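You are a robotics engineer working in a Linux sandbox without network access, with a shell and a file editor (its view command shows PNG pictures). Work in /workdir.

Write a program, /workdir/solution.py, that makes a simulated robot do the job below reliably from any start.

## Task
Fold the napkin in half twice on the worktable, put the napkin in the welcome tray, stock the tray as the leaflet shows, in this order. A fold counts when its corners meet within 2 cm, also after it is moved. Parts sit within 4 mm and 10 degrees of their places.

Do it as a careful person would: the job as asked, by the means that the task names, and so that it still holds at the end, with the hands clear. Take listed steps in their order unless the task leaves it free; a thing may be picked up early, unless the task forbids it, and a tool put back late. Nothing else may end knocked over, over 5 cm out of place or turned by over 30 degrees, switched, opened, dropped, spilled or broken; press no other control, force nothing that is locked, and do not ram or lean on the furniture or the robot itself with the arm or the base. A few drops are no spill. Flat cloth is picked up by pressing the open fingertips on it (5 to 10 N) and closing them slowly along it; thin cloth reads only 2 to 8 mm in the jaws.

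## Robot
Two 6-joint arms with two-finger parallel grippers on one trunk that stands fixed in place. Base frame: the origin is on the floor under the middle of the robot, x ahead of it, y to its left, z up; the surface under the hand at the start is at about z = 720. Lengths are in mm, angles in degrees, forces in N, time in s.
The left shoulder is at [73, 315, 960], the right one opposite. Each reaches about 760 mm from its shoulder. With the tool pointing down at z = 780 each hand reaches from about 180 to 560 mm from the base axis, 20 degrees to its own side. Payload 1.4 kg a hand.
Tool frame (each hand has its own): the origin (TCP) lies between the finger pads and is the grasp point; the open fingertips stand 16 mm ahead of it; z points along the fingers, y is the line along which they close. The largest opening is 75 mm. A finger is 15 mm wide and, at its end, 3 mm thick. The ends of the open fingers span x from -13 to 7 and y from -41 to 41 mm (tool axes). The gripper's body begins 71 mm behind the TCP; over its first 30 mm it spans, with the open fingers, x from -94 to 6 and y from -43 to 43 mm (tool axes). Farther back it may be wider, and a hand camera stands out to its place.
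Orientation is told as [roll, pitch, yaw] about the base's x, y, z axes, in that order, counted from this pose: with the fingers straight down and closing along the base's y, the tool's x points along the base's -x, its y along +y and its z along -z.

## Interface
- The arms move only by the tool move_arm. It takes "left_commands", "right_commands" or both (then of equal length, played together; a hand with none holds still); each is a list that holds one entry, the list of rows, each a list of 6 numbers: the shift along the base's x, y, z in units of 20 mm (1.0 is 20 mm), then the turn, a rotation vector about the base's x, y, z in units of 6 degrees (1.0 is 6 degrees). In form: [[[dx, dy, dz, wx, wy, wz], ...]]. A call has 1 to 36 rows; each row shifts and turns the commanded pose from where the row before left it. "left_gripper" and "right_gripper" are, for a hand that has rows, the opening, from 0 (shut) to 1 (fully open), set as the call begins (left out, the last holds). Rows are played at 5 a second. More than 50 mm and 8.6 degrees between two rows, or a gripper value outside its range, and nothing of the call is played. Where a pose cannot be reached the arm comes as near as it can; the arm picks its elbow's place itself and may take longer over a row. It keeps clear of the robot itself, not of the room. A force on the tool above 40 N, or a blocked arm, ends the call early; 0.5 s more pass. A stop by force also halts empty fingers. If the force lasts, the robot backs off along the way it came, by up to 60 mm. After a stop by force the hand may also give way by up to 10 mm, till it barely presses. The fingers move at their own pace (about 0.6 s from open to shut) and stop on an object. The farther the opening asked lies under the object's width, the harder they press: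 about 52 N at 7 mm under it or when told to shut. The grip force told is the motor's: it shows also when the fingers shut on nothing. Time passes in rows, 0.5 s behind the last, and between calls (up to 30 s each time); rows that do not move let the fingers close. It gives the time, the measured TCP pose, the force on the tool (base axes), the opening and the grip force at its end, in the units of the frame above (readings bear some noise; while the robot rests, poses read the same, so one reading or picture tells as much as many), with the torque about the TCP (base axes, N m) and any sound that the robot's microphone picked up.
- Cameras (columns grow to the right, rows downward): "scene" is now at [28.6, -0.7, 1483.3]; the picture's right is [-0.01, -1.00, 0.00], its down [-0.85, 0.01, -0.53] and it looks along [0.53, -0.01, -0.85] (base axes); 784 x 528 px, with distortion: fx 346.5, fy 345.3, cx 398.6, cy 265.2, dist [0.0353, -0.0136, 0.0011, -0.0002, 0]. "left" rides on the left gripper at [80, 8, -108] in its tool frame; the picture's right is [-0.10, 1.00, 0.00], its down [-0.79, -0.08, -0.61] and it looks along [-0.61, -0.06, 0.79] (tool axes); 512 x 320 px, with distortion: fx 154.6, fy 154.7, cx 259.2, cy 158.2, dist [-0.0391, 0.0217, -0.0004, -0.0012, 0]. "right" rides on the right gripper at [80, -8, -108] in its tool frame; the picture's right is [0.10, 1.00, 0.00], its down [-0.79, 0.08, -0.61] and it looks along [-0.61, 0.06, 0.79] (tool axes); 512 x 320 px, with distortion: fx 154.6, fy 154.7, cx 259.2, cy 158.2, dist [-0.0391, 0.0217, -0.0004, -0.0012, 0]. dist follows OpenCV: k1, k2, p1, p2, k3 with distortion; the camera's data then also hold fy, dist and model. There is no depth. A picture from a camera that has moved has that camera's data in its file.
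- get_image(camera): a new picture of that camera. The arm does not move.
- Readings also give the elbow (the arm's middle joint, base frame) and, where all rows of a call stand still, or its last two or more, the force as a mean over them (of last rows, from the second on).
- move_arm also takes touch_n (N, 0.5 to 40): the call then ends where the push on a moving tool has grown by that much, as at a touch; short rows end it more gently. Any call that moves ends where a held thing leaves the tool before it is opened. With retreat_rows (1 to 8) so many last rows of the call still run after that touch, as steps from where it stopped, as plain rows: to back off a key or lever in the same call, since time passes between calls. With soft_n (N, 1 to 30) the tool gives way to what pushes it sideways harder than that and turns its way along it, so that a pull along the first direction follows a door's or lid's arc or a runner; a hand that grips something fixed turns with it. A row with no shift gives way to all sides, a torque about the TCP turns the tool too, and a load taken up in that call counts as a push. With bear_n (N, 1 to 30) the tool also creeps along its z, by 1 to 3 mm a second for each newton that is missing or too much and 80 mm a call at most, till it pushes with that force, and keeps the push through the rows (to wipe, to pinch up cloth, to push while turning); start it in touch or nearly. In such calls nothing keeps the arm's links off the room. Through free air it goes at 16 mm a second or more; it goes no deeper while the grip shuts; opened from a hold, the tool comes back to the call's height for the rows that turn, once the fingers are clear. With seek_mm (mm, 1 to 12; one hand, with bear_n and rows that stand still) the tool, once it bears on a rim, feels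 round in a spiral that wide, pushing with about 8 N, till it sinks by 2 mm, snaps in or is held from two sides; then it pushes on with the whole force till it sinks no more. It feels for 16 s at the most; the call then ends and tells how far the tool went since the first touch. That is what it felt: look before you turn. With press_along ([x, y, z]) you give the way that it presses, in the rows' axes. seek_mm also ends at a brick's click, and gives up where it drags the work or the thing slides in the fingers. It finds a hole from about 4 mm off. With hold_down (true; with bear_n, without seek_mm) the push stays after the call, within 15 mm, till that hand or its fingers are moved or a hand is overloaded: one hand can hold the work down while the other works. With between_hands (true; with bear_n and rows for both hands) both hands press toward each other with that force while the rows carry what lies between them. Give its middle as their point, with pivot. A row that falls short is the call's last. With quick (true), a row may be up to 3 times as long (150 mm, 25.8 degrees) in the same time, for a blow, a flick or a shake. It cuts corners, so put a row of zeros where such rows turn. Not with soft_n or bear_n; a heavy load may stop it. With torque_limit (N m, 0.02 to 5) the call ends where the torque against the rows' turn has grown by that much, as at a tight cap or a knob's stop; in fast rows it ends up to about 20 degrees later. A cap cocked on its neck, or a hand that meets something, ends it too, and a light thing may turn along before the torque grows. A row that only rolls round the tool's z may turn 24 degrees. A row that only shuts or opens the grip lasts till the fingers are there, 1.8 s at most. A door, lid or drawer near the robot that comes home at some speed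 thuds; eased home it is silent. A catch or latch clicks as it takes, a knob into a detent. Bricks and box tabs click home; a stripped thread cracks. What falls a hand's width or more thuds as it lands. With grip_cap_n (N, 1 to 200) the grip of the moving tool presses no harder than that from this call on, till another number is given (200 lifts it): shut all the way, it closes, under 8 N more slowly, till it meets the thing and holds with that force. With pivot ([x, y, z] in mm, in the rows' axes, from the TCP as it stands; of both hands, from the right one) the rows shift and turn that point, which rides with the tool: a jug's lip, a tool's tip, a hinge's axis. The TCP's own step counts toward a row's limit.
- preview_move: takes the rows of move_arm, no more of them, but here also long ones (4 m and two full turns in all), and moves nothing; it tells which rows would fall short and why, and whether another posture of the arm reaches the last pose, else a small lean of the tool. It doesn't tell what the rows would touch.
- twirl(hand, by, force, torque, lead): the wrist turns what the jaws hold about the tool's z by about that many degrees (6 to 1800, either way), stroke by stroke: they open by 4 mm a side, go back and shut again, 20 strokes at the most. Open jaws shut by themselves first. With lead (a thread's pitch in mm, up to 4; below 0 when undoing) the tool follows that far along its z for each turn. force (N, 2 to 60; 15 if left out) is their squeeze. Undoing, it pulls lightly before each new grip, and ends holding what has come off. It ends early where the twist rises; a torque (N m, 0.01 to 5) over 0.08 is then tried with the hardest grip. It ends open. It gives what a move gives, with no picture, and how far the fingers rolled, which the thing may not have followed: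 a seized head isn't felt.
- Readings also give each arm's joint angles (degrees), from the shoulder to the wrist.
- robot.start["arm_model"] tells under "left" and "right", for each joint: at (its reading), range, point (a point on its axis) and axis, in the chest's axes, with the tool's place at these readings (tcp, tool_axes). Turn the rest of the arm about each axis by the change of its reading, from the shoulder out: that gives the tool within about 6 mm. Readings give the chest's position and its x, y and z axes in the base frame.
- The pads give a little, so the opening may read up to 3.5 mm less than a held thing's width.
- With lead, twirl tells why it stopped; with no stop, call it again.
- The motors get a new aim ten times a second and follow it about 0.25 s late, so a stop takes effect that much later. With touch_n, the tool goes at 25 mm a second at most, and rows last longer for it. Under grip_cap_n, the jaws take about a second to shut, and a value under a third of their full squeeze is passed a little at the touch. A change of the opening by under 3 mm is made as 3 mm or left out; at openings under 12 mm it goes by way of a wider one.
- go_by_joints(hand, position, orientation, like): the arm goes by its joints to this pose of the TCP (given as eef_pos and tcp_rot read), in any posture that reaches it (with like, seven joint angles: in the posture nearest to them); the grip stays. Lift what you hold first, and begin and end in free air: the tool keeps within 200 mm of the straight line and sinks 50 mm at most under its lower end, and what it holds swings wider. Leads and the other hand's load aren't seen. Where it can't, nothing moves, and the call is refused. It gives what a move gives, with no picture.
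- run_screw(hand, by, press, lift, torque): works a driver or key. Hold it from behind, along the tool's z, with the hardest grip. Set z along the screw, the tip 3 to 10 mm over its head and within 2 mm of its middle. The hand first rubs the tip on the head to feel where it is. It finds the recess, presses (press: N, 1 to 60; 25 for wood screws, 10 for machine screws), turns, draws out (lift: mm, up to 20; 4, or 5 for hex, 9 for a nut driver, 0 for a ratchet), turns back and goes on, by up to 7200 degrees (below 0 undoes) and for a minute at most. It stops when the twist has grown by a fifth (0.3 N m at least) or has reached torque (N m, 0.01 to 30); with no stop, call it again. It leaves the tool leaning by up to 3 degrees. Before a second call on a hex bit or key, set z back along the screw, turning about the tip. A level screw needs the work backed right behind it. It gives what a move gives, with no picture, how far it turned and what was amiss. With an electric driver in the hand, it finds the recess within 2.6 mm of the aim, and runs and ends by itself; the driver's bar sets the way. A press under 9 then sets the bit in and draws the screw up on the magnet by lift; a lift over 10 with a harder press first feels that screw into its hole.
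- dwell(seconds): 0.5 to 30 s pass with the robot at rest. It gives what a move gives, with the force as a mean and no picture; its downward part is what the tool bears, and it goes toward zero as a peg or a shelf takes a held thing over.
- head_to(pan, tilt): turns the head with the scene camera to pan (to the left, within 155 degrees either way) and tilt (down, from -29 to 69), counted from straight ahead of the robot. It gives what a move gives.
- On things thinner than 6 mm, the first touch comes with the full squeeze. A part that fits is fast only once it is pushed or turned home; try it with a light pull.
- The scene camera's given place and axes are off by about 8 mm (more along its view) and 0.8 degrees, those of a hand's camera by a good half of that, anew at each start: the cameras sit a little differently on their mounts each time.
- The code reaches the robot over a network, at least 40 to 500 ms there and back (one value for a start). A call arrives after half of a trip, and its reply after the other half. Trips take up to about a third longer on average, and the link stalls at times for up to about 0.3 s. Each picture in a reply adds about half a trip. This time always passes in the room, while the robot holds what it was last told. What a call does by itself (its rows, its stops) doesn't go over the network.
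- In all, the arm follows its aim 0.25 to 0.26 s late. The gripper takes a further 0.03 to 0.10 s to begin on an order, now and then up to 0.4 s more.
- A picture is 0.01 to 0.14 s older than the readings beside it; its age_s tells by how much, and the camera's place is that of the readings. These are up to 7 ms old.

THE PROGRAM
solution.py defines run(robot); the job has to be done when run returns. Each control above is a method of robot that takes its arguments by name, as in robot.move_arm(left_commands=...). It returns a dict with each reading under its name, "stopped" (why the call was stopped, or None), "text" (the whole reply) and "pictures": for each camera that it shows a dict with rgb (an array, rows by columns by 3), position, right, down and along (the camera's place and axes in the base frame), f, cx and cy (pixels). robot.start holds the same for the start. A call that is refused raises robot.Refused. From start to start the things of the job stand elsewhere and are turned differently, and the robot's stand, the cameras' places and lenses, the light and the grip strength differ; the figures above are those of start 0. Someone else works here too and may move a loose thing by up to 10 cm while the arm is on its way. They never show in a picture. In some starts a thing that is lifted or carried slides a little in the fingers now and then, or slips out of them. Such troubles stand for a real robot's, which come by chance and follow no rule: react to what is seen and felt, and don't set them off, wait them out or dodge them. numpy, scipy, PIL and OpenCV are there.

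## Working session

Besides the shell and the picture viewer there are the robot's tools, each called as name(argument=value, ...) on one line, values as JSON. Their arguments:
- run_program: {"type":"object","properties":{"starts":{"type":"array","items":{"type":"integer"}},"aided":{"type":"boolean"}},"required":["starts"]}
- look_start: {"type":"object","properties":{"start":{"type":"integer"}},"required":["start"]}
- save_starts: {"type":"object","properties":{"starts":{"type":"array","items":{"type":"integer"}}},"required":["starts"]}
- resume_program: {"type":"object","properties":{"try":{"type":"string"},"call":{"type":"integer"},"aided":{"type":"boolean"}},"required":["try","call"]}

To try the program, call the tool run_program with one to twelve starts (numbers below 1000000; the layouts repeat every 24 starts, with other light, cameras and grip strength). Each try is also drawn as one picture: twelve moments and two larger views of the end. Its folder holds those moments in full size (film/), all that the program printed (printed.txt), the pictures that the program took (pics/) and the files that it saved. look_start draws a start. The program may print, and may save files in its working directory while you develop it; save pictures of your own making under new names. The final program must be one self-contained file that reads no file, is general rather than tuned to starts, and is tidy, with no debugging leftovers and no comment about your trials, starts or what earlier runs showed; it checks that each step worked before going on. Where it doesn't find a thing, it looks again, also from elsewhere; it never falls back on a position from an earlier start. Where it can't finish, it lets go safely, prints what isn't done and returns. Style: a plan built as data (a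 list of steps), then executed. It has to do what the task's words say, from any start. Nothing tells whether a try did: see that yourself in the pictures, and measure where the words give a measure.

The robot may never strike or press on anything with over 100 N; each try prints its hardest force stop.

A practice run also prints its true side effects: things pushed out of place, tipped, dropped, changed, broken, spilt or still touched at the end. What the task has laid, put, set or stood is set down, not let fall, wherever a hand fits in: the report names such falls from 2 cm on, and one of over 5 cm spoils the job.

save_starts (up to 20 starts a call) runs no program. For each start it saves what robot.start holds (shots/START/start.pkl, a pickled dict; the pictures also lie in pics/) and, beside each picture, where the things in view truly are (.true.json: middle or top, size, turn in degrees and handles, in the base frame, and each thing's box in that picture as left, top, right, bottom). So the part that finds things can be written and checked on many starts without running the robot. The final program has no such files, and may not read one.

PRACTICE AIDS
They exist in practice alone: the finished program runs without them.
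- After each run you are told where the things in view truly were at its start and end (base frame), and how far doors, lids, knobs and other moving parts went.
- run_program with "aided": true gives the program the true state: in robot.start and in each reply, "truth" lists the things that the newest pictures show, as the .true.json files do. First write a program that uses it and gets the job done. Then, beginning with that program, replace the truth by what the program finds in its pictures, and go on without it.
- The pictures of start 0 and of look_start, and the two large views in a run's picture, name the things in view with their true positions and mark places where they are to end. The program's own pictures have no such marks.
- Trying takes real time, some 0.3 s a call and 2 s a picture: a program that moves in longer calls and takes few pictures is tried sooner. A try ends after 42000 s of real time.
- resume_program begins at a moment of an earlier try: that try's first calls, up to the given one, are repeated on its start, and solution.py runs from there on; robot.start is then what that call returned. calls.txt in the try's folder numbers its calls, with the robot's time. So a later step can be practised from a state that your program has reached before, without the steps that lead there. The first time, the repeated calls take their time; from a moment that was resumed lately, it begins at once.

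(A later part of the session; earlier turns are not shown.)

```bash
cd /workdir/dev; cat src/m_napkin.py
```

```text
# ---------------------------------------------------------------- handling the napkin

HALF = NAPKIN / 2
RIDGE_INSET = 17.0
P = dict(op1=44, f1=8, side1=1, f2=18, op2=44, at=0.5, bias=0, knee=0.72, inset=45, depth=30, cap=8, low=14, roll=0, back=28, dip=60, roll1=20, swivel=1, fs=8, wipe=1, ins2=14, hands2=2, op2c=40, f2c=18)


@dataclass
class Pinch:
    """Where the fingertips meet the cloth, and the hand's yaw, opening and lean there."""
    point: np.ndarray
    yaw: float
    opening: float = 50.0
    lean: float = 0.0
    cost: float = 0.0
    press: float = 8.0
    squeeze: float = 60.0

    @property
    def pose(self):
        return by_nib(self.point, tool(self.yaw, self.lean))


@dataclass
class Lay:
    """A planned lift of the napkin through the stops of `rise`, and its way down through the points of `slope`.

    A stop gives, for each hand, the point of its nib and its orientation. `across` points from the right hand to the left.
    """
    pinches: dict
    rise: list
    across: np.ndarray
    widest: float
    slope: list
    rolls: tuple = (0,) * 5

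    def stop(self, middle, span, roll=0.0):
        return {arm: (middle + arm.side * span / 2 * self.across, turn(np.radians(roll) * Y) @ R) for arm, (_, R) in self.rise[-1].items()}

    def descent(self, span):
        return [self.stop(point, span, roll) for point, roll in zip(self.slope, self.rolls)]


def slope(start, end, hanging):
    """The way down for cloth that hangs this far under the fingers, so that it trails behind them from its first touch."""
    return [start + (end - start) * t + height * Z
            for t, height in ((0, hanging + 45), (0, hanging + 15), (0.42, P['knee'] * hanging), (0.88, 0.1 * hanging + 4), (1, 6))]


class ClothWork(Worker):
    """Pinching, hanging and laying cloth."""

    grips = ()
    failures = ()

    def see_cloth(self):
        self.park()
        view = self.overview()
        self.table.add(view, self.covered)
        uv = view.project(self.table.points)
        cloth = find_cloth(view, self.table, grow(hidden(view, self.table, self.things()), 1))
        wood = grow(bare_wood(sample(view.rgb.astype(np.float32), uv), view.shows(uv)), 2)
        self.free = (wood | grow(cloth.mask, 5)) & ~self.covered
        return cloth

    def is_free(self, middle, way, long, wide, spare=4):
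        d = (self.table.points[::3, ::3] - middle) @ np.array([way, np.cross(Z, way)]).T
        inside = (np.abs(d) < [long / 2, wide / 2]).all(-1)
        return (inside & ~self.free[::3, ::3]).sum() < spare

    def pinch_options(self, arm, wish, spread, leans):
        """Pinches like the wished one that an arm can make with both fingertips on the table, each with the arm's shape."""
        options, out = [], bearing(wish.point - arm.chain.base)
        for change, flip in itertools.product(range(-spread, spread + 1, 10), (0, 180)):
            yaw, last = out + wrap(wish.yaw + change + flip - out), None
            for lean in sorted(leans, key=abs) if abs(yaw - out) < (90 if spread > 20 else 130) else []:
                if spread > 20 and last is not None and lean < last + 15:
                    continue
                cost = (change / (5 + spread / 4)) ** 2 + (lean / 35) ** 2 + (lean / 36) ** 6 + (abs(yaw - out) / 100) ** 4
                pinch = replace(wish, yaw=yaw, lean=lean, cost=cost)
                q = arm.joints(shifted(pinch.pose, -8 * Z), margin=9)
                if q is not None and clearance(arm.shape(q, wish.opening), self.solids()) > 5 and self.can_rise(arm, pinch.pose):
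                    last = lean
                    options.append((pinch, arm.shape(q, wish.opening)))
        return options

    def can_rise(self, arm, pose):
        try:
            return all(self.leaned(arm, nib_of(pose) + by * Z, pose[1], 7.0) for by in (70, 170))
        except Trouble:
            return False

    def choose_pinches(self, wishes, spread, leans=range(-25, 41, 5)):
        """The best pinches like the wished ones that the hands can make together."""
        if sum(arm.side * wish.point[1] for arm, wish in wishes.items()) < -40 and len(wishes) > 1:
            return None
        options = [self.pinch_options(arm, wish, spread, leans) for arm, wish in wishes.items()]
        best, least = None, np.inf
        for choice in sorted(itertools.product(*options), key=lambda c: sum(pinch.cost for pinch, _ in c)):
            pinches, shapes = zip(*choice)
            cost = sum(pinch.cost for pinch in pinches)
            if cost > least:
                break
            gap = gap_between(*shapes) if len(shapes) > 1 else np.inf
            cost += 0.2 * max(ARM_GAP + 12 - gap, 0)
            if gap > ARM_GAP and cost < least:
                best, least = dict(zip(wishes, pinches)), cost
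        return best

    def holding(self, stop, margins=(11.0,)):
        """Poses for a stop, leaned as reach and room need it."""
        for margin, gap, least in itertools.product(margins, (ARM_GAP + 10, ARM_GAP), (-30, 10, 20, 30, 40)):
            try:
                poses = {arm: self.leaned(arm, point, R, margin, least, margin) for arm, (point, R) in stop.items()}
            except Trouble:
                continue
            if self.gap(poses, 5) > gap - 11 + margin:
                return poses
        raise Trouble('the hands cannot hold the napkin there')

    def carry(self, stops, **options):
        poses = [self.holding(stop, (11.0, 7.0, 3.0)) for stop in stops]
        self.body.move({arm: [p[arm] for p in poses] for arm in stops[0]}, **options)

    def approach(self, pinches):
        """Brings open fingertips to just above the cloth. Returns the poses in which they will touch it."""
        self.travel({arm: self.raised(arm, pinch.pose, 70) for arm, pinch in pinches.items()},
                    {arm: pinch.opening for arm, pinch in pinches.items()})
        for arm in pinches:
            self.look(arm)
        poses = {arm: self.leaned(arm, pinch.point, pinch.pose[1], 6.0) for arm, pinch in pinches.items()}
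        hover = {arm: shifted(pose, 12 * Z) for arm, pose in poses.items()}
        self.body.move({arm: [pose] for arm, pose in hover.items()}, pace=18)
        self.body.settle(hover, within=1.2, rounds=3, degrees=1.0)
        return poses

    def pinch(self, pinches, lift=25.0):
        """Presses open fingertips on the cloth, shuts them and lifts. A light press takes the upper layer, a firm one all."""
        poses, like = self.approach(pinches), next(iter(pinches.values()))
        self.body.move({arm: [shifted(pose, -2 * Z)] for arm, pose in poses.items()}, pace=8, rest=3, push={arm: -pinch.press * Z for arm, pinch in pinches.items()}, pressing=True)
        HOOK('pressed', poses)
        for _ in range(2):
            if not self.body.grip({arm: 0 for arm in poses}, rows=9, grip_cap_n=like.squeeze)['stopped']:
                break
        HOOK('shut')
        self.body.move({arm: [self.raised(arm, pose, lift)] for arm, pose in poses.items()}, pace=15)
        HOOK('lifted')
        self.check_held(poses)

    @staticmethod
    def holds_cloth(arm):
        return 0.6 < arm.opening < 24 and arm.squeeze > 1

    def check_held(self, arms):
        if not all(map(self.holds_cloth, arms)):
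            raise Trouble('the napkin is not in the fingers')

    def let_go(self, arms, opening=30):
        if arms:
            self.grips = [nib_of(arm.pose) for arm in arms]
            self.body.grip({arm: max(opening, arm.opening) for arm in arms}, rows=3)
            self.body.move({arm: [self.raised(arm, arm.pose, 35), self.raised(arm, shifted(arm.pose, 20 * arm.side * Y), 70)]
                            for arm in arms}, pace=20, rest=0)

    def stretch(self, lay):
        """Moves the hands apart till the cloth between them is taut. Returns how far apart they are."""
        def span():
            return (nib_of(self.left.pose) - nib_of(self.right.pose)) @ lay.across

        top = np.mean([point for point, _ in lay.rise[-1].values()], axis=0)
        while span() < lay.widest - 6:
            before, step = span(), min(lay.widest / 8, lay.widest - span())
            self.carry([lay.stop(top, before + step)], pace=10, pressing=True)
            self.check_held(self.arms)
            if span() < before + 0.5 * step:
                break
        return span()

    def plan_lay(self, pinches, slope, across, widest=0.0, follow=None, rolls=(0,) * 5):
        """How to lift the napkin and draw it down a slope, with the hands abreast along `across`.

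        The hands turn by the share `follow` of the cloth's turn; without it they turn as suits their reach.
        """
        middle = np.mean([pinch.point for pinch in pinches.values()], axis=0)
        top = at_height((middle + slope[0]) / 2, slope[0][2])
        line = sum(arm.side * (pinch.point - middle) for arm, pinch in pinches.items())
        spin = wrap(bearing(across) - bearing(line)) if widest else 0.0
        span = widest and np.clip(0.95 * norm(line), min(160, widest - 8), widest - 8)
        for share in (follow,) if follow else (1.0, 0.6, 0.2):
            rise = [{} for _ in range(4)]
            for arm, pinch in pinches.items():
                yaw, lean = pinch.yaw + share * spin, pinch.lean
                if not follow:
                    yaw, lean = -arm.side * share * np.clip(-arm.side * (pinch.yaw + spin), -35, 110), 0
                for stop, t, up in zip(rise, (0.1, 0.4, 0.7, 1), (0.45, 0.75, 0.9, 1)):
                    aside = arm.side * (norm(line) + t * (span - norm(line))) / 2 * heading(bearing(line) + t * spin)
                    stop[arm] = (middle + (top - middle) * [t, t, up] + aside,
                                 tool(pinch.yaw + t * (yaw - pinch.yaw), pinch.lean + t * (lean - pinch.lean)))
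            lay = Lay(pinches, rise, heading(bearing(line) + spin), widest, slope, rolls)
            try:
                for stop in [stop for apart in {span, widest} for stop in lay.descent(apart)[::-1] + [lay.stop(top, apart)]] + rise:
                    self.holding(stop)
                return lay
            except Trouble:
                continue
        return None

    def lay(self, lay):
        """Takes hold of the napkin, hangs it and lays it down again."""
        HOOK('plan', lay.pinches)
        arms = list(lay.pinches)
        try:
            self.pinch(lay.pinches)
            self.carry(lay.rise, pace=28)
            self.check_held(arms)
            span = self.stretch(lay) - lay.widest / 80 if lay.widest else 0
            self.carry(lay.descent(span)[:1], pace=22, rest=3, loaded=True)
            self.check_held(arms)
            HOOK('hang')
            self.carry(lay.descent(span)[1:], pace=18, loaded=True)
            HOOK('down')
            self.failures = ()
        except Trouble:
            self.failures += (lay.pinches,)
            self.sink([arm for arm in arms if self.holds_cloth(arm)])
            raise
        finally:
            self.let_go([arm for arm in arms if arm.opening < 20 or nib_of(arm.pose)[2] < TABLE_Z + 40])

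    def sink(self, arms):
        """Takes hands that still hold cloth down to the middle of the free table, if they can get there."""
        try:
            if arms and max(nib_of(arm.pose)[2] for arm in arms) > TABLE_Z + 45:
                place, middle = self.free_places()[0], np.mean([nib_of(arm.pose) for arm in arms], axis=0)
                self.carry([{arm: (at_height(place + nib_of(arm.pose) - middle, z), arm.pose[1]) for arm in arms}
                            for z in (middle[2], TABLE_Z + 20)], pace=25, loaded=True)
        except Trouble:
            pass

    def free_places(self):
        """Middles of free patches of table for the open napkin, the roomiest and handiest first."""
        wish, found = np.array([self.table.low[0] + 168, 0, TABLE_Z]), []
        taken = np.pad(~self.free, 1, constant_values=True).astype(np.float32)
        for spare in (120, 100, 80, 60, 40, 20, 0, -20, -40):
            cells = ((NAPKIN + np.array([spare, min(spare, 30)])) / CELL).astype(int)
            blocked = cv2.boxFilter(taken, -1, tuple(cells), normalize=False, borderType=cv2.BORDER_REPLICATE)[1:-1, 1:-1]
            places = self.table.points[blocked < 25]
            if len(places):
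                cost = np.linalg.norm((places - wish) * [3, 1, 1], axis=1) - spare - min(spare, 40)
                found.append((cost.min(), places[cost.argmin()]))
        if not found:
            raise Trouble('there is no room for the napkin on the table')
        return [place for _, place in sorted(found, key=lambda f: f[0])]


class NapkinWork(ClothWork):
    """Spreading and folding the napkin."""

    def long_slope(self, end, way, length):
        """A slope that starts as far back as there is room."""
        room = end[0] - max(self.table.low[0] - 45, 185) if way[0] > 0 else self.table.low[0] + 345 - end[0]
        start = end - way * min(room / abs(way[0]), 1.4 * length)
        return [start + (length + 60) * Z, start + (length + 15) * Z, (start + end) / 2 + (length / 2 + 10) * Z, end + 5 * Z]

    def was_held(self, bend):
        return any(norm(flat(bend.point - grip)) < 80 for grip in self.grips)

    def two_hand_spreads(self, cloth):
        """Lays that take the napkin by the ends of a hem and draw it out with that hem in front."""
        choices = []
        for merit, start, end in cloth.hems()[:8] if cloth.area > 0.3 * NAPKIN ** 2 else cloth.far_sides():
            if min(start.hold[0][0], end.hold[0][0]) > self.table.low[0] + 15:
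                merit -= 250 * (self.was_held(start) and self.was_held(end))
                for side, bends in ((1, (end, start)), (-1, (start, end))):
                    spin = abs(wrap(90 * side - bearing(end.point - start.point)))
                    if spin < 125:
                        choices.append((merit - 0.2 * spin + 25 * side, side, bends))
        ways = [(merit, side, {arm: Pinch(*bend.hold) for arm, bend in zip(self.arms, bends)}, 80, NAPKIN - 8, None) for merit, side, bends in choices]
        ways += [(merit + 60, side, self.hem_sweeps(cloth, bends), 20, NAPKIN + 14 - 2 * P['inset'], 1.0) for merit, side, bends in choices
                 if P['inset'] and cloth.area > 0.62 * NAPKIN ** 2 and norm(bends[0].point - bends[1].point) > 225]
        for _, side, wishes, spread, widest, follow in sorted(ways, key=lambda way: -way[0])[:14]:
            pinches = self.is_new(wishes) and self.choose_pinches(wishes, spread)
            for place, share in itertools.product(self.free_places()[:3], (follow, None) if follow else (None,)) if pinches else []:
                end = place + side * (HALF - 8) * X
                if P['wipe'] and side > 0:
                    yield self.plan_lay(pinches, self.over_edge(end, NAPKIN - 14, 130), Y, widest, share)
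                yield self.plan_lay(pinches, self.long_slope(end, side * X, NAPKIN - 14), Y, widest, share)

    def hem_sweeps(self, cloth, bends):
        """Pinches that take a hem by its edge and leave the corners alone."""
        wishes = {}
        for arm, bend, other in zip(self.arms, bends, bends[::-1]):
            along = unit(other.point - bend.point)
            inward = np.cross(Z, along) * np.sign(np.cross(Z, along) @ (cloth.middle - bend.point))
            d = cloth.outline - bend.point - P['inset'] * along
            edge = cloth.outline[(np.abs(d @ along) + 0.1 * np.abs(d @ inward)).argmin()]
            wishes[arm] = Pinch(edge + (P['depth'] - 23) * inward, bearing(along), 46)
        return wishes

    def is_new(self, wishes):
        """Whether these pinches differ from those that have failed since the napkin last moved."""
        return not any(failed.keys() == wishes.keys() and all(norm(failed[arm].point - wish.point) < 12 for arm, wish in wishes.items())
                       for failed in self.failures)

    def one_hand_spreads(self, cloth):
        """Lays that take the napkin by a sharp tip and draw it out along the diagonal."""
        bends = [bend for bend in cloth.bends() if bend.hold[0][0] > self.table.low[0] + 15]
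        for bend in sorted(bends, key=lambda bend: bend.angle - 60 * cloth.squareness(bend) + 80 * self.was_held(bend))[:4]:
            for arm in sorted(self.arms, key=lambda arm: -arm.side * bend.point[1]):
                wishes = {arm: Pinch(*bend.hold)}
                pinches = self.is_new(wishes) and self.choose_pinches(wishes, 80)
                way = heading(45 * arm.side)
                for place in self.free_places()[:3] if pinches else []:
                    yield self.plan_lay(pinches, self.long_slope(place + 160 * way, way, 1.15 * NAPKIN), Y)

    def spread_once(self, cloth, one_hand=False):
        """Takes some of the folds out of the napkin by hanging it."""
        two, one = self.two_hand_spreads(cloth), self.one_hand_spreads(cloth)
        self.lay(first(itertools.chain(one, two) if one_hand else itertools.chain(two, one), 'the napkin offers no place to take it by'))

    def in_order(self, cloth):
        """The napkin's corners, counter-clockwise, with the side that was last held between the second and the third."""
        corners = cloth.corners()
        k = np.linalg.norm((corners + np.roll(corners, -1, axis=0)) / 2 - np.mean(self.grips, axis=0), axis=1).argmin()
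        return np.roll(corners, 1 - k, axis=0)

    def lies_open(self, cloth):
        a, b, c, d = self.in_order(cloth)
        return (cloth.area > 0.9 * NAPKIN ** 2 and abs(norm(a - d) - NAPKIN) < 10 and min(norm(b - a), norm(c - d)) > NAPKIN - 22
                and abs(unit(b - a + c - d)[0]) > 0.85)

    def over_edge(self, end, hanging, dip):
        """The way for hanging cloth down in front of the table and then over the edge, which strokes it flat."""
        near = self.table.low[0]
        x = max(near - P['back'], 200)
        return [np.array([x, end[1], TABLE_Z + z]) for x, z in
                ((x, hanging + 45), (x, hanging - dip), (near + 25, 0.6 * (hanging - dip)), (end[0] - 40, 16), (end[0], 6))]

    def folds(self, wishes, wide, ahead):
        """Lays that take cloth by its middle line, so that its halves hang side by side."""
        near, points = self.table.low[0], [wish.point for wish in wishes]
        for arms in [self.arms] if len(wishes) > 1 else [self.arms[1:], self.arms[:1]]:
            pinches = self.choose_pinches(dict(zip(arms, sorted(wishes, key=lambda wish: -wish.point[1]))), 0, range(-25 if len(wishes) > 1 else 10, 41, 5))
            for spare, y in itertools.product((60, 30, 10), sorted(range(-160, 161, 20), key=abs)) if pinches else ():
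                if self.is_free(np.array([near + ahead / 2 + 8, y, TABLE_Z]), X, ahead, wide + spare):
                    for rolls in ((0, 0, 0, P['roll1'], P['roll1']), (0, 30, 30, 20, 20)):
                        yield self.plan_lay(pinches, self.over_edge(np.array([near + ahead, y, TABLE_Z]), HALF - 10, P['dip']), Y,
                                            (len(wishes) > 1) * (norm(points[0] - points[-1]) + 10), 1.0, rolls)

    def second_folds(self, closed, free):
        """The lays for a strip whose middle line runs from its closed side to its free one."""
        across = unit(free - closed)
        wishes = [Pinch(closed + P['ins2'] * across, bearing(across), P['op2c'], press=P['f2c']),
                  Pinch(free - P['ins2'] * across, bearing(across), P['op2'], press=P['f2'])]
        if P['hands2'] == 1:
            wishes = [Pinch((closed + free) / 2, bearing(across), P['op2'], press=P['f2'])]
        return self.folds(wishes, HALF, 210)

    def swivels(self, middle, along):
        """Ways for a hand to turn the strip on the table under its fingertips, so that it points away from the robot."""
        choices = []
        for skew, way, x, y in itertools.product((0, 15, 30), (1, -1), range(160, 211, 15), range(-140, 141, 20)):
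            place, spin = np.array([self.table.low[0] + x, y, TABLE_Z]), wrap(bearing(X) - bearing(along), 180) % 180 - 180 * (way < 0) - way * skew
            choices.append((norm(place - middle) + abs(spin) + 3 * skew + 0.5 * abs(y) + x, place, spin))
        for _, place, spin in sorted(choices, key=lambda choice: choice[0]):
            stops = [(middle + t * (place - middle), bearing(along) + t * spin) for t in np.linspace(0, 1, 7)]
            across = HALF / 2 * heading(stops[-1][1] + 90)
            if all(self.is_free(point, heading(yaw), NAPKIN + 12, HALF + 12) for point, yaw in stops[:1:-1]):
                for arm, flip, lean in itertools.product(self.arms[::-1], (90, -90), (0, 10, 20, 30)):
                    way = [Pinch(point, yaw + flip, 72, lean) for point, yaw in stops]
                    if all(self.can_press(arm, pinch) for pinch in way[::-1]):
                        yield (arm, way) if any(self.second_folds(place + across, place - across)) else None
                        break

    def can_press(self, arm, pinch):
        q = arm.joints(shifted(pinch.pose, -8 * Z), margin=9)
        return q is not None and clearance(arm.shape(q, pinch.opening), self.solids()) > 5

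    def swivel(self, cloth):
        a, b, c, d = self.in_order(cloth)
        arm, way = first(self.swivels(cloth.middle, unit(c - b + d - a)), 'there is no room to turn the napkin')
        HOOK('plan', {arm: way[0]})
        pose = self.approach({arm: way[0]})[arm]
        self.body.move({arm: [pose]}, pace=8, rest=3, push={arm: -P['fs'] * Z}, pressing=True)
        self.body.move({arm: [pinch.pose for pinch in way[1:]]}, pace=14, bear=-P['fs'] * Z)
        self.let_go([arm])
        self.grips = [way[-1].point + turn(np.radians(way[-1].yaw - way[0].yaw) * Z) @ ((b + c) / 2 - way[0].point)]

    def fold_once(self, cloth):
        a, b, c, d = self.in_order(cloth)
        ends = cloth.on_border([a + HALF * unit(b - a), d + HALF * unit(c - d)], unit(b - a + c - d))
        HOOK('ends', ends)
        along = unit(ends[1] - ends[0])
        wishes = [Pinch(end + RIDGE_INSET * way, bearing(along), P['op1'], press=P['f1']) for end, way in zip(ends, (along, -along))]
        self.lay(first(self.folds(wishes, NAPKIN, 235), 'there is no room to fold the napkin'))

    def fold_again(self, cloth):
        a, b, c, d = self.in_order(cloth)
        ends = cloth.on_border([(b + c) / 2, (a + d) / 2], unit(c - b + d - a))
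        HOOK('note', ('snap', [round(norm(p - q), 1) for p, q in zip(ends, [(b + c) / 2, (a + d) / 2])]))
        self.lay(first(self.second_folds(*ends), 'there is no room to fold the napkin again'))

    def unfold_strip(self, cloth):
        """Takes the upper layer by its hem and draws the napkin out again."""
        a, b, c, d = self.in_order(cloth)
        inward = unit(b - a + c - d)
        for ends in sorted([(a, d), (d, a)], key=lambda ends: -ends[0][1]):
            along = unit(ends[1] - ends[0])
            side = np.sign(np.cross(along, inward)[2]) * -1
            pinches = self.choose_pinches({arm: Pinch(end + 24 * way + 28 * inward, bearing(along), 36)
                                           for arm, end, way in zip(self.arms, ends, (along, -along))}, 20)
            for place in self.free_places()[:3] if pinches else []:
                yield self.plan_lay(pinches, self.long_slope(place + side * (HALF - 8) * X, side * X, NAPKIN - 14), Y, NAPKIN - 8)

    def unfold_by(self, point):
        """Takes the upper layer at a point and hangs the napkin from there."""
        for arm in sorted(self.arms, key=lambda arm: -arm.side * point[1]):
            pinches = self.choose_pinches({arm: Pinch(point, 0, 34)}, 80)
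            way = heading(45 * arm.side)
            for place in self.free_places()[:3] if pinches else []:
                yield self.plan_lay(pinches, self.long_slope(place + 160 * way, way, 1.2 * NAPKIN), Y)

    def drag_way(self, pinch, middle, tray, way):
        """The stops that draw the folded napkin over the rim, so that it enters the tray along `way`."""
        start, end = pinch.point, tray.bed + 52 * way
        knee = tray.bed - min(190, 0.6 * norm(flat(tray.bed - start))) * way
        t = np.linspace(0, 1, 60)[:, None]
        curve = (1 - t) ** 3 * start + 3 * t * (1 - t) * knee + t ** 3 * end
        marks = np.r_[0, np.cumsum(np.linalg.norm(np.diff(curve, axis=0), axis=1))]
        stops, behind, yaw = [], middle, pinch.yaw
        for last, point in itertools.pairwise(resampled(curve, marks, np.linspace(0, marks[-1], int(marks[-1] / 30) + 2))):
            yaw += wrap(bearing(point - behind) - bearing(last - behind))
            behind = point - unit(flat(point - behind)) * 1.3 * norm(start - middle)
            near = Solid(tray.centre, tray.axes, np.r_[TRAY_HALF, 50]).distance(point)
            stops.append((at_height(point, np.interp(near, [25, 90], [RIM_Z + 14, TABLE_Z + P['low']])), yaw))
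        return stops + [(at_height(end + 6 * way, BED_Z + 8), yaw)]

    def put_in_tray(self, cloth, tray):
        """Takes the folded napkin by the middle of its last fold and draws it into the tray."""
        arm, (a, b, c, d) = self.right, self.in_order(cloth)
        along = unit(c - b)
        inward = np.cross(Z, along)
        wish = Pinch((b + c) / 2 + 8 * inward, bearing(along), 48, press=12, squeeze=P['cap'])
        choices = []
        for (pinch, _), k in itertools.product(self.pinch_options(arm, wish, 10, range(0, 41, 5)), range(4)):
            way = heading(tray.yaw + 90 * k)
            veer = abs(wrap(bearing(way) - bearing(tray.bed - pinch.point)))
            if veer < 75:
                choices.append((pinch.cost + (veer / 40) ** 2 + (wrap(bearing(way) - bearing(-inward)) / 70) ** 2, pinch, way))
        for _, pinch, way in sorted(choices, key=lambda choice: choice[0]):
            stops = self.drag_way(pinch, cloth.middle, tray, way)
            for follow, roll in itertools.product((1.0, 0.7), (20, 0)):
                plan = [{arm: (point, turn(np.radians(roll) * max(0, (i + 4 - len(stops)) / 3) * np.cross(Z, way))
                               @ tool(pinch.yaw + follow * (yaw - pinch.yaw), pinch.lean * max(1 - i / 4, 0)))}
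                        for i, (point, yaw) in enumerate(stops)]
                try:
                    for stop in plan:
                        self.holding(stop, (7.0,))
                except Trouble:
                    continue
                HOOK('plan', {arm: pinch})
                HOOK('note', ('drag', round(bearing(way)), follow, roll, round(stops[-1][1] - pinch.yaw)))
                try:
                    self.pinch({arm: pinch}, P['low'])
                    self.carry(plan[:len(plan) // 3], pace=14, loaded=True)
                    HOOK('hang')
                    self.carry(plan[len(plan) // 3:], pace=14, loaded=True)
                    HOOK('down')
                finally:
                    self.let_go([arm], 26)
                return
        raise Trouble('the tray is out of reach')

HOOK=lambda *a: None
```

```bash
cd /workdir/dev; cat p_lab5.py; echo ------; cat t51.py; echo ------; cat hs.py; echo -----; cat vw.py
```

```text
import sys; sys.path.insert(0,'/workdir/dev')
from hs import *
from p_lab4 import look_at,closeups,from_tray
import random
def hk(w):
    def hook(tag,a=None):
        if tag=='plan':
            STATE['pics'][-1].update(poses=[p.pose for p in a.values()],P=dict(P),pinches=list(a.values())); log('PLAN',[(p.point.round(),round(p.yaw),p.lean,p.opening) for p in a.values()]); STATE['P']=a; return
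        if tag=='note': log('NOTE',a); return
        if tag=='ends': STATE['pics'][-1]['ends']=a; return
        if tag in('pressed','lifted'): log('  ',tag,*[f'{x.name[0]} open {x.opening} sq {x.squeeze} off {nib_of(x.pose)-p.point} F {x.force}' for x,p in STATE['P'].items()])
        if tag=='lifted' and w.stage==2:
            for x in STATE['P']: keep(x.view_from(x.pose,w.body.picture(x.name)),'lifted',pose=x.pose)
        if w.stage in(1,2) and tag in('hang',): w.overview(); STATE['pics'][-1].update(tag='hang',stage=w.stage); log('HANG',w.stage,gaps(),OC()[:,2]-720)
    sol.HOOK=hook
def late(): return time.time()-STATE['t0']>LIMIT
def ready(w,c):
    a,b,cc,d=w.in_order(c)
    return c.area>.86*NAPKIN**2 and abs(norm(a-d)-NAPKIN)<12 and min(norm(b-a),norm(cc-d))>NAPKIN-34 and abs(unit(b-a+cc-d)[0])>.85 and c.bluntness().max()<20
def cycle(w,rng):
    log('CYCLE'); w.stage=0; best=0; stale=0
    for i in range(12):
        c=look_at(w,'spread')
        if len(w.grips)==2 and ready(w,c): break
        if late(): return
        stale=0 if c.area>best+2500 or c.area>.7*NAPKIN**2 else stale+1; best=max(best,c.area); one=stale==3
        if one: best=0
        try: w.spread_once(c,one)
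        except Trouble as e: log('TROUBLE',e,[a.opening for a in w.arms])
    else: return
    save(w,f'flat{STATE["n"]}'); w.stage=1; w.fold_once(c); c=look_at(w,'fold1')
    w.stage=0; w.swivel(c); c=look_at(w,'swivel')
    save(w,f'half{STATE["n"]}'); w.stage=2; w.fold_again(c); c=look_at(w,'fold2'); closeups(w,'packet')
    save(w,f'quarter{STATE["n"]}')
    if max(gaps())<27:
        w.stage=3; w.put_in_tray(c,ttray()); w.park(); w.overview(); STATE['pics'][-1].update(stage=3,what='tray')
        log('SEE tray',gaps(),((OC()-ttray().bed)@ttray().axes).round().tolist()); w.stage=0; closeups(w,'intray')
        if time.time()-STATE['t0']<LIMIT-900: from_tray(w)
        else: return True
    elif time.time()-STATE['t0']<LIMIT-700:
        w.stage=0; m=OC().mean(0); w.lay(first(w.unfold_by(at_height(m+42*unit(flat(c.middle-m)),723)),'no unfold'))
    else: return True
LIMIT=2600
@guarded
def run(robot):
    w=aided(NapkinWork,robot); hk(w); n=startno(); rng=random.Random(n); k=n//24%4
    P.update([dict(op2=40,op2c=40,f2c=18),dict(op2=48,op2c=36,f2c=10),dict(hands2=1,op2=70),dict(op2=46,op2c=46,f2c=12)][k])
    while not late():
        try:
            if cycle(w,rng): break
        except Trouble as e: log('TROUBLE',e,[l.split('in ')[-1] for l in traceback.format_exc().split('\n') if 'File' in l][-4:])
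        dump()
------
from vw import *
import os
ims=[]; S=int(os.environ.get('S',260))
for r in sys.argv[1:]:
  for p in load(r):
    if p['tag']=='hang':
        oc=np.array(tr(p,'napkin')['own_corners']); v=p['view']; u=v.project(oc.mean(0)+[0,0,60]); W=170
        im=cv2.resize(cv2.getRectSubPix(v.rgb,(W,W),(float(u[0]),float(u[1]))),(S,S),interpolation=cv2.INTER_CUBIC)
        for k,w in enumerate((v.project(oc)-u)*S/W+S/2): cv2.circle(im,tuple(w.astype(int)),2,(0,0,255),-1); cv2.putText(im,str(k),tuple(w.astype(int)+3),0,.4,(0,0,255),1)
        if os.environ.get('HANG'): ims.append(im)
    elif p.get('what') and p['what'] not in os.environ.get('SKIP','').split(','):
        c=np.array(tr(p,'napkin')['centre']); H=180; im=top(p,c,H,1.0,label=f"{r[-3:]} {p['what']}")
        for pose in p.get('poses',[]):
            n=nib_of(pose); f=lambda k:(int(c[1]+H-k[1]),int(c[0]+H-k[0])); cv2.line(im,f(n-25*pose[1][:,1]),f(n+25*pose[1][:,1]),(0,255,0),2)
        ims.append(cv2.resize(im,(S,S),interpolation=cv2.INTER_AREA))
sheet(ims,int(os.environ.get('C',4)))
------
"""dev harness: logging wrappers round the built module"""
import sys,pickle,time,os,traceback
sys.path.insert(0,'/workdir/dev')
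import sol
from sol import *
np.set_printoptions(precision=1,suppress=True,linewidth=200)
_F=None; STATE=dict(n=0,t=0,truth=None,t0=time.time(),pics=[])
def log(*a):
    global _F
    if _F is None: _F=open('log.txt','w')
    _F.write(f"[{STATE['n']} {STATE['t']:.0f}s {time.time()-STATE['t0']:.0f}r] "+' '.join(str(x) for x in a)+'\n');_F.flush()
_call=Body.call
def call(self,control,**k):
    r=_call(self,control,**k); STATE['n']+=1; STATE['t']=r.get('time_s',STATE['t'])
    if r.get('truth') is not None: STATE['truth']=r['truth']
    if control!='preview_move':
      for l in r['text'].split('\n'):
        if any(w in l for w in('reach','sound','touch','left the','slip','heard')): log('   !',l[:160])
    if r['stopped']: log('   stopped',r['stopped'])
    return r
Body.call=call
def truth(name):
    T=[t for t in STATE['truth'] or [] if t['name']==name and 'centre' in t]
    return T[0] if T else None
def ypl(R):
    a=Rotation.from_matrix(R@DOWN.T).as_euler('xyz',degrees=True); return np.array([a[2],-a[1],a[0]])
def keep(view,tag,**k):
    STATE['pics'].append(dict(n=STATE['n'],view=view,tag=tag,truth=STATE['truth'],**k))
_look=Body.look
def look(self,arm,*a,**k):
    v=_look(self,arm,*a,**k); fit,w,g,sp=self.last_fit
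    log(f'  look {arm.name} fit {fit:.2f} innov',w.p-g.p,np.degrees(turn_of(w.R@g.R.T)),'resid',w.p-v.p,'at',arm.pose[0],ypl(arm.pose[1]),'mount',arm.mount,f'{arm.tip_match:.2f}')
    keep(v,arm.name,pose=arm.pose,read=arm.read,opening=arm.opening,fit=fit,raw=w)
    return v
Body.look=look
def dump(): pickle.dump(STATE['pics'],open('pics.pkl','wb'))
def guarded(f):
    def run(robot):
        if 'arm_model' not in robot.start:
            pass
        try: f(robot)
        except Exception: log(traceback.format_exc()); print('EXC',traceback.format_exc()[-300:])
        finally: dump()
    return run

def setup(robot):
    """aided dev start: park, level, map in the true frame"""
    b=Body(robot)
    b.play({a:a.along_joints(a.joints(park(a))) for a in b.arms}); b.call('head_to',pan=0,tilt=58)
    head,mid=level_on_table(b.picture('scene'))
    off=flat(mid-[t for t in STATE['truth'] if t['name']=='worktable'][0]['top'][:2]); log('map off',off)
    head=head.moved(-off); M=TableMap(mid-off[:2])
    t=truth('welcome tray'); d=(M.points-t['centre'])@turn(np.radians(t['yaw'])*Z)
    cov=(abs(d[...,0])<140)&(abs(d[...,1])<200); M.add(head,cov)
    return b,head,M,cov
def park(a): return np.array([150,a.side*555,1000.]),tool(a.side*70,10)
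def startno(): return int(os.getcwd().split('start')[-1])

def tsolids():
    if STATE.get('sid') is not STATE['all']: STATE['sid']=STATE['all']; STATE['sol']=_tsolids()
    return STATE['sol']
def _tsolids():
    out=[]
    for t in STATE['all']:
        if 'centre' in t and 'size' in t and t['name']!='napkin':
            R=turn(np.radians(t['yaw'])*Z); h=np.array(t['size'])/2; c=np.array(t['centre'])
            if t.get('tilt',0)>45: h=np.array([h[2],h[2],h[0]]) if 'flask' not in t['name'] else np.array([45,45,20])
            if t['name']=='welcome tray': out+=Tray(c,t['yaw']).solids(); continue
            if 'leaflet' in t['name']: out.append(Solid(c+[50,0,0],R,h-[0,50,0])); continue
            out.append(Solid(c,R,h))
    return out
def aided(cls,robot):
    class W(cls):
        def things(s): return tsolids()
    globals()['W']=W; W.__qualname__='W'; W.__module__='hs'
    w=W(robot); w.park(); w.body.call('head_to',pan=0,tilt=58)
    head,mid=level_on_table(w.body.picture('scene')); STATE['all']=STATE['truth']
    off=flat(mid-[t for t in STATE['truth'] if t['name']=='worktable'][0]['top'][:2]); log('map off',off)
    w.head=head.moved(-off); w.table=M=TableMap(mid-off[:2])
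    t=truth('welcome tray'); d=(M.points-t['centre'])@turn(np.radians(t['yaw'])*Z)
    w.covered=(abs(d[...,0])<122)&(abs(d[...,1])<186); M.add(w.head,w.covered)
    w.N=N=np.array(truth('napkin')['centre'])
    for d,z,yaw in [((-90,135),900,25),((-40,135),890,-10),((-100,125),800,-20)]:
        w.travel({a:w.leaned(a,at_height(N+[d[0],a.side*d[1],0],z),tool(-a.side*yaw)) for a in w.arms})
        for a in w.arms: w.look(a)
    return w
def save(w,name):
    r=w.body.robot; w.body.robot=None; pickle.dump((w.__dict__,STATE['all']),open(name+'.pkl','wb')); w.body.robot=r; log('SAVED',name,'after call',STATE['n'])
def resumed(cls,robot,path):
    class W(cls):
        def things(s): return tsolids()
    w=W.__new__(W); w.__dict__,STATE['all']=pickle.load(open(path,'rb')); w.body.robot=robot; return w
def nap(tag=''):
    t=truth('napkin')
    if t: log('NAP',tag,t['top_z'],t['lies_open'],np.array(t['own_corners']).astype(int).tolist())
    return t
if hasattr(sol,'Worker'):
    _ov=Worker.overview
    def ov(s):
        v=_ov(s); keep(v,'scene'); nap(); return v
    Worker.overview=ov
    _gr=Body.grip
    def gr(s,o,*a,**k):
        r=_gr(s,o,*a,**k); log('  grip',*[f'{x.name} {x.opening} {x.squeeze}N nib {nib_of(x.pose)} {ypl(x.pose[1])} F {x.force}' for x in o]); return r
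    Body.grip=gr
def variant():
    L=open('/workdir/dev/variants.txt').read().strip().split('\n'); open('/workdir/dev/variants.txt','w').write('\n'.join(L[1:])); log('VARIANT',L[0]); return eval(L[0])
def OC(): return np.array(truth('napkin')['own_corners'],float)
def gaps():
    oc=OC(); return [round(norm(oc[i]-oc[j])) for i,j in ((0,1),(2,3),(1,2),(3,0),(0,2),(1,3))]
def hooks(w):
    def hook(tag,pinches=None):
        if tag=='plan':
            STATE['pics'][-1]['poses']=[p.pose for p in pinches.values()]; log('PLAN',[(p.point.round(),round(p.yaw),p.lean) for p in pinches.values()]); return
        log('  ',tag,*[f'{a.name[0]} open {a.opening} nib {nib_of(a.pose)}' for a in w.arms])
        if tag in('hang','over','down'): w.overview(); STATE['pics'][-1]['tag']=tag
        if tag in ('hang',):
            for a in w.arms:
                if a.opening<74 or nib_of(a.pose)[2]<740: keep(w.body.picture(a.name),'h'+tag)
    sol.HOOK=hook
def see(w,tag):
    c=w.see_cloth(); STATE['pics'][-1]['cloth']=c; log('SEE',tag,'area',round(c.area/NAPKIN**2,2),'sides',c.sides().round(),'true',truth('napkin')['lies_open'],gaps(),OC()[:,2]-720); return c
def ccw():
    oc=OC(); oc[:,2]=720; return oc[np.argsort([bearing(p-oc.mean(0)) for p in oc])]

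def ttray():
    t=[t for t in STATE['all'] if t['name']=='welcome tray' and 'centre' in t][0]; return Tray(np.array(t['centre']),t['yaw'])
def old_resumed(cls,robot,path,start):
    w=resumed(cls,robot,path); s=pickle.load(open(f'/workdir/shots/{start}/start.pkl','rb'))
    for a in w.arms:
        a.chain=Chain(s['arm_model'][a.name],np.array(s['chest position'])); a.weights=None
    w.body.call('dwell',seconds=.5); return w
-----
import sys,pickle,glob; sys.path.insert(0,'/workdir/dev')
from sol import *
def load(run): return pickle.load(open(glob.glob(f'/workdir/runs/{run}')[0]+'/pics.pkl','rb'))
def tr(p,name):
    T=[t for t in p['truth'] or [] if t['name']==name and 'centre' in t]; return T[0] if T else None
def top(p,c,half=200,res=1.0,z=722,label='',mark=True):
    s=np.arange(half,-half,-res); x,y=np.meshgrid(c[0]+s,c[1]+s,indexing='ij'); v=p['view']
    P=np.stack([x,y,np.full(x.shape,z)],-1); uv=v.project(P)
    im=cv2.remap(v.rgb,uv[...,0].astype('f4'),uv[...,1].astype('f4'),cv2.INTER_CUBIC)
    t=tr(p,'napkin')
    if t and mark:
        for i,k in enumerate(t['own_corners']):
            k=v.p+(np.array(k)-v.p)*(z-v.p[2])/(k[2]-v.p[2]); q=(int((c[1]+half-k[1])/res),int((c[0]+half-k[0])/res))
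            cv2.circle(im,q,3,(0,0,255),-1); cv2.putText(im,str(i),(q[0]+5,q[1]),0,.5,(0,0,255),1)
    cv2.putText(im,label,(3,14),0,.5,(0,90,0),2); return im
def sheet(ims,cols,out='/workdir/dev/a.png'):
    h=max(i.shape[0] for i in ims);w=max(i.shape[1] for i in ims); W=np.zeros((h*((len(ims)+cols-1)//cols),w*cols,3),np.uint8)
    for k,i in enumerate(ims): W[k//cols*h:k//cols*h+i.shape[0],k%cols*w:k%cols*w+i.shape[1]]=i
    cv2.imwrite(out,W[...,::-1])
```

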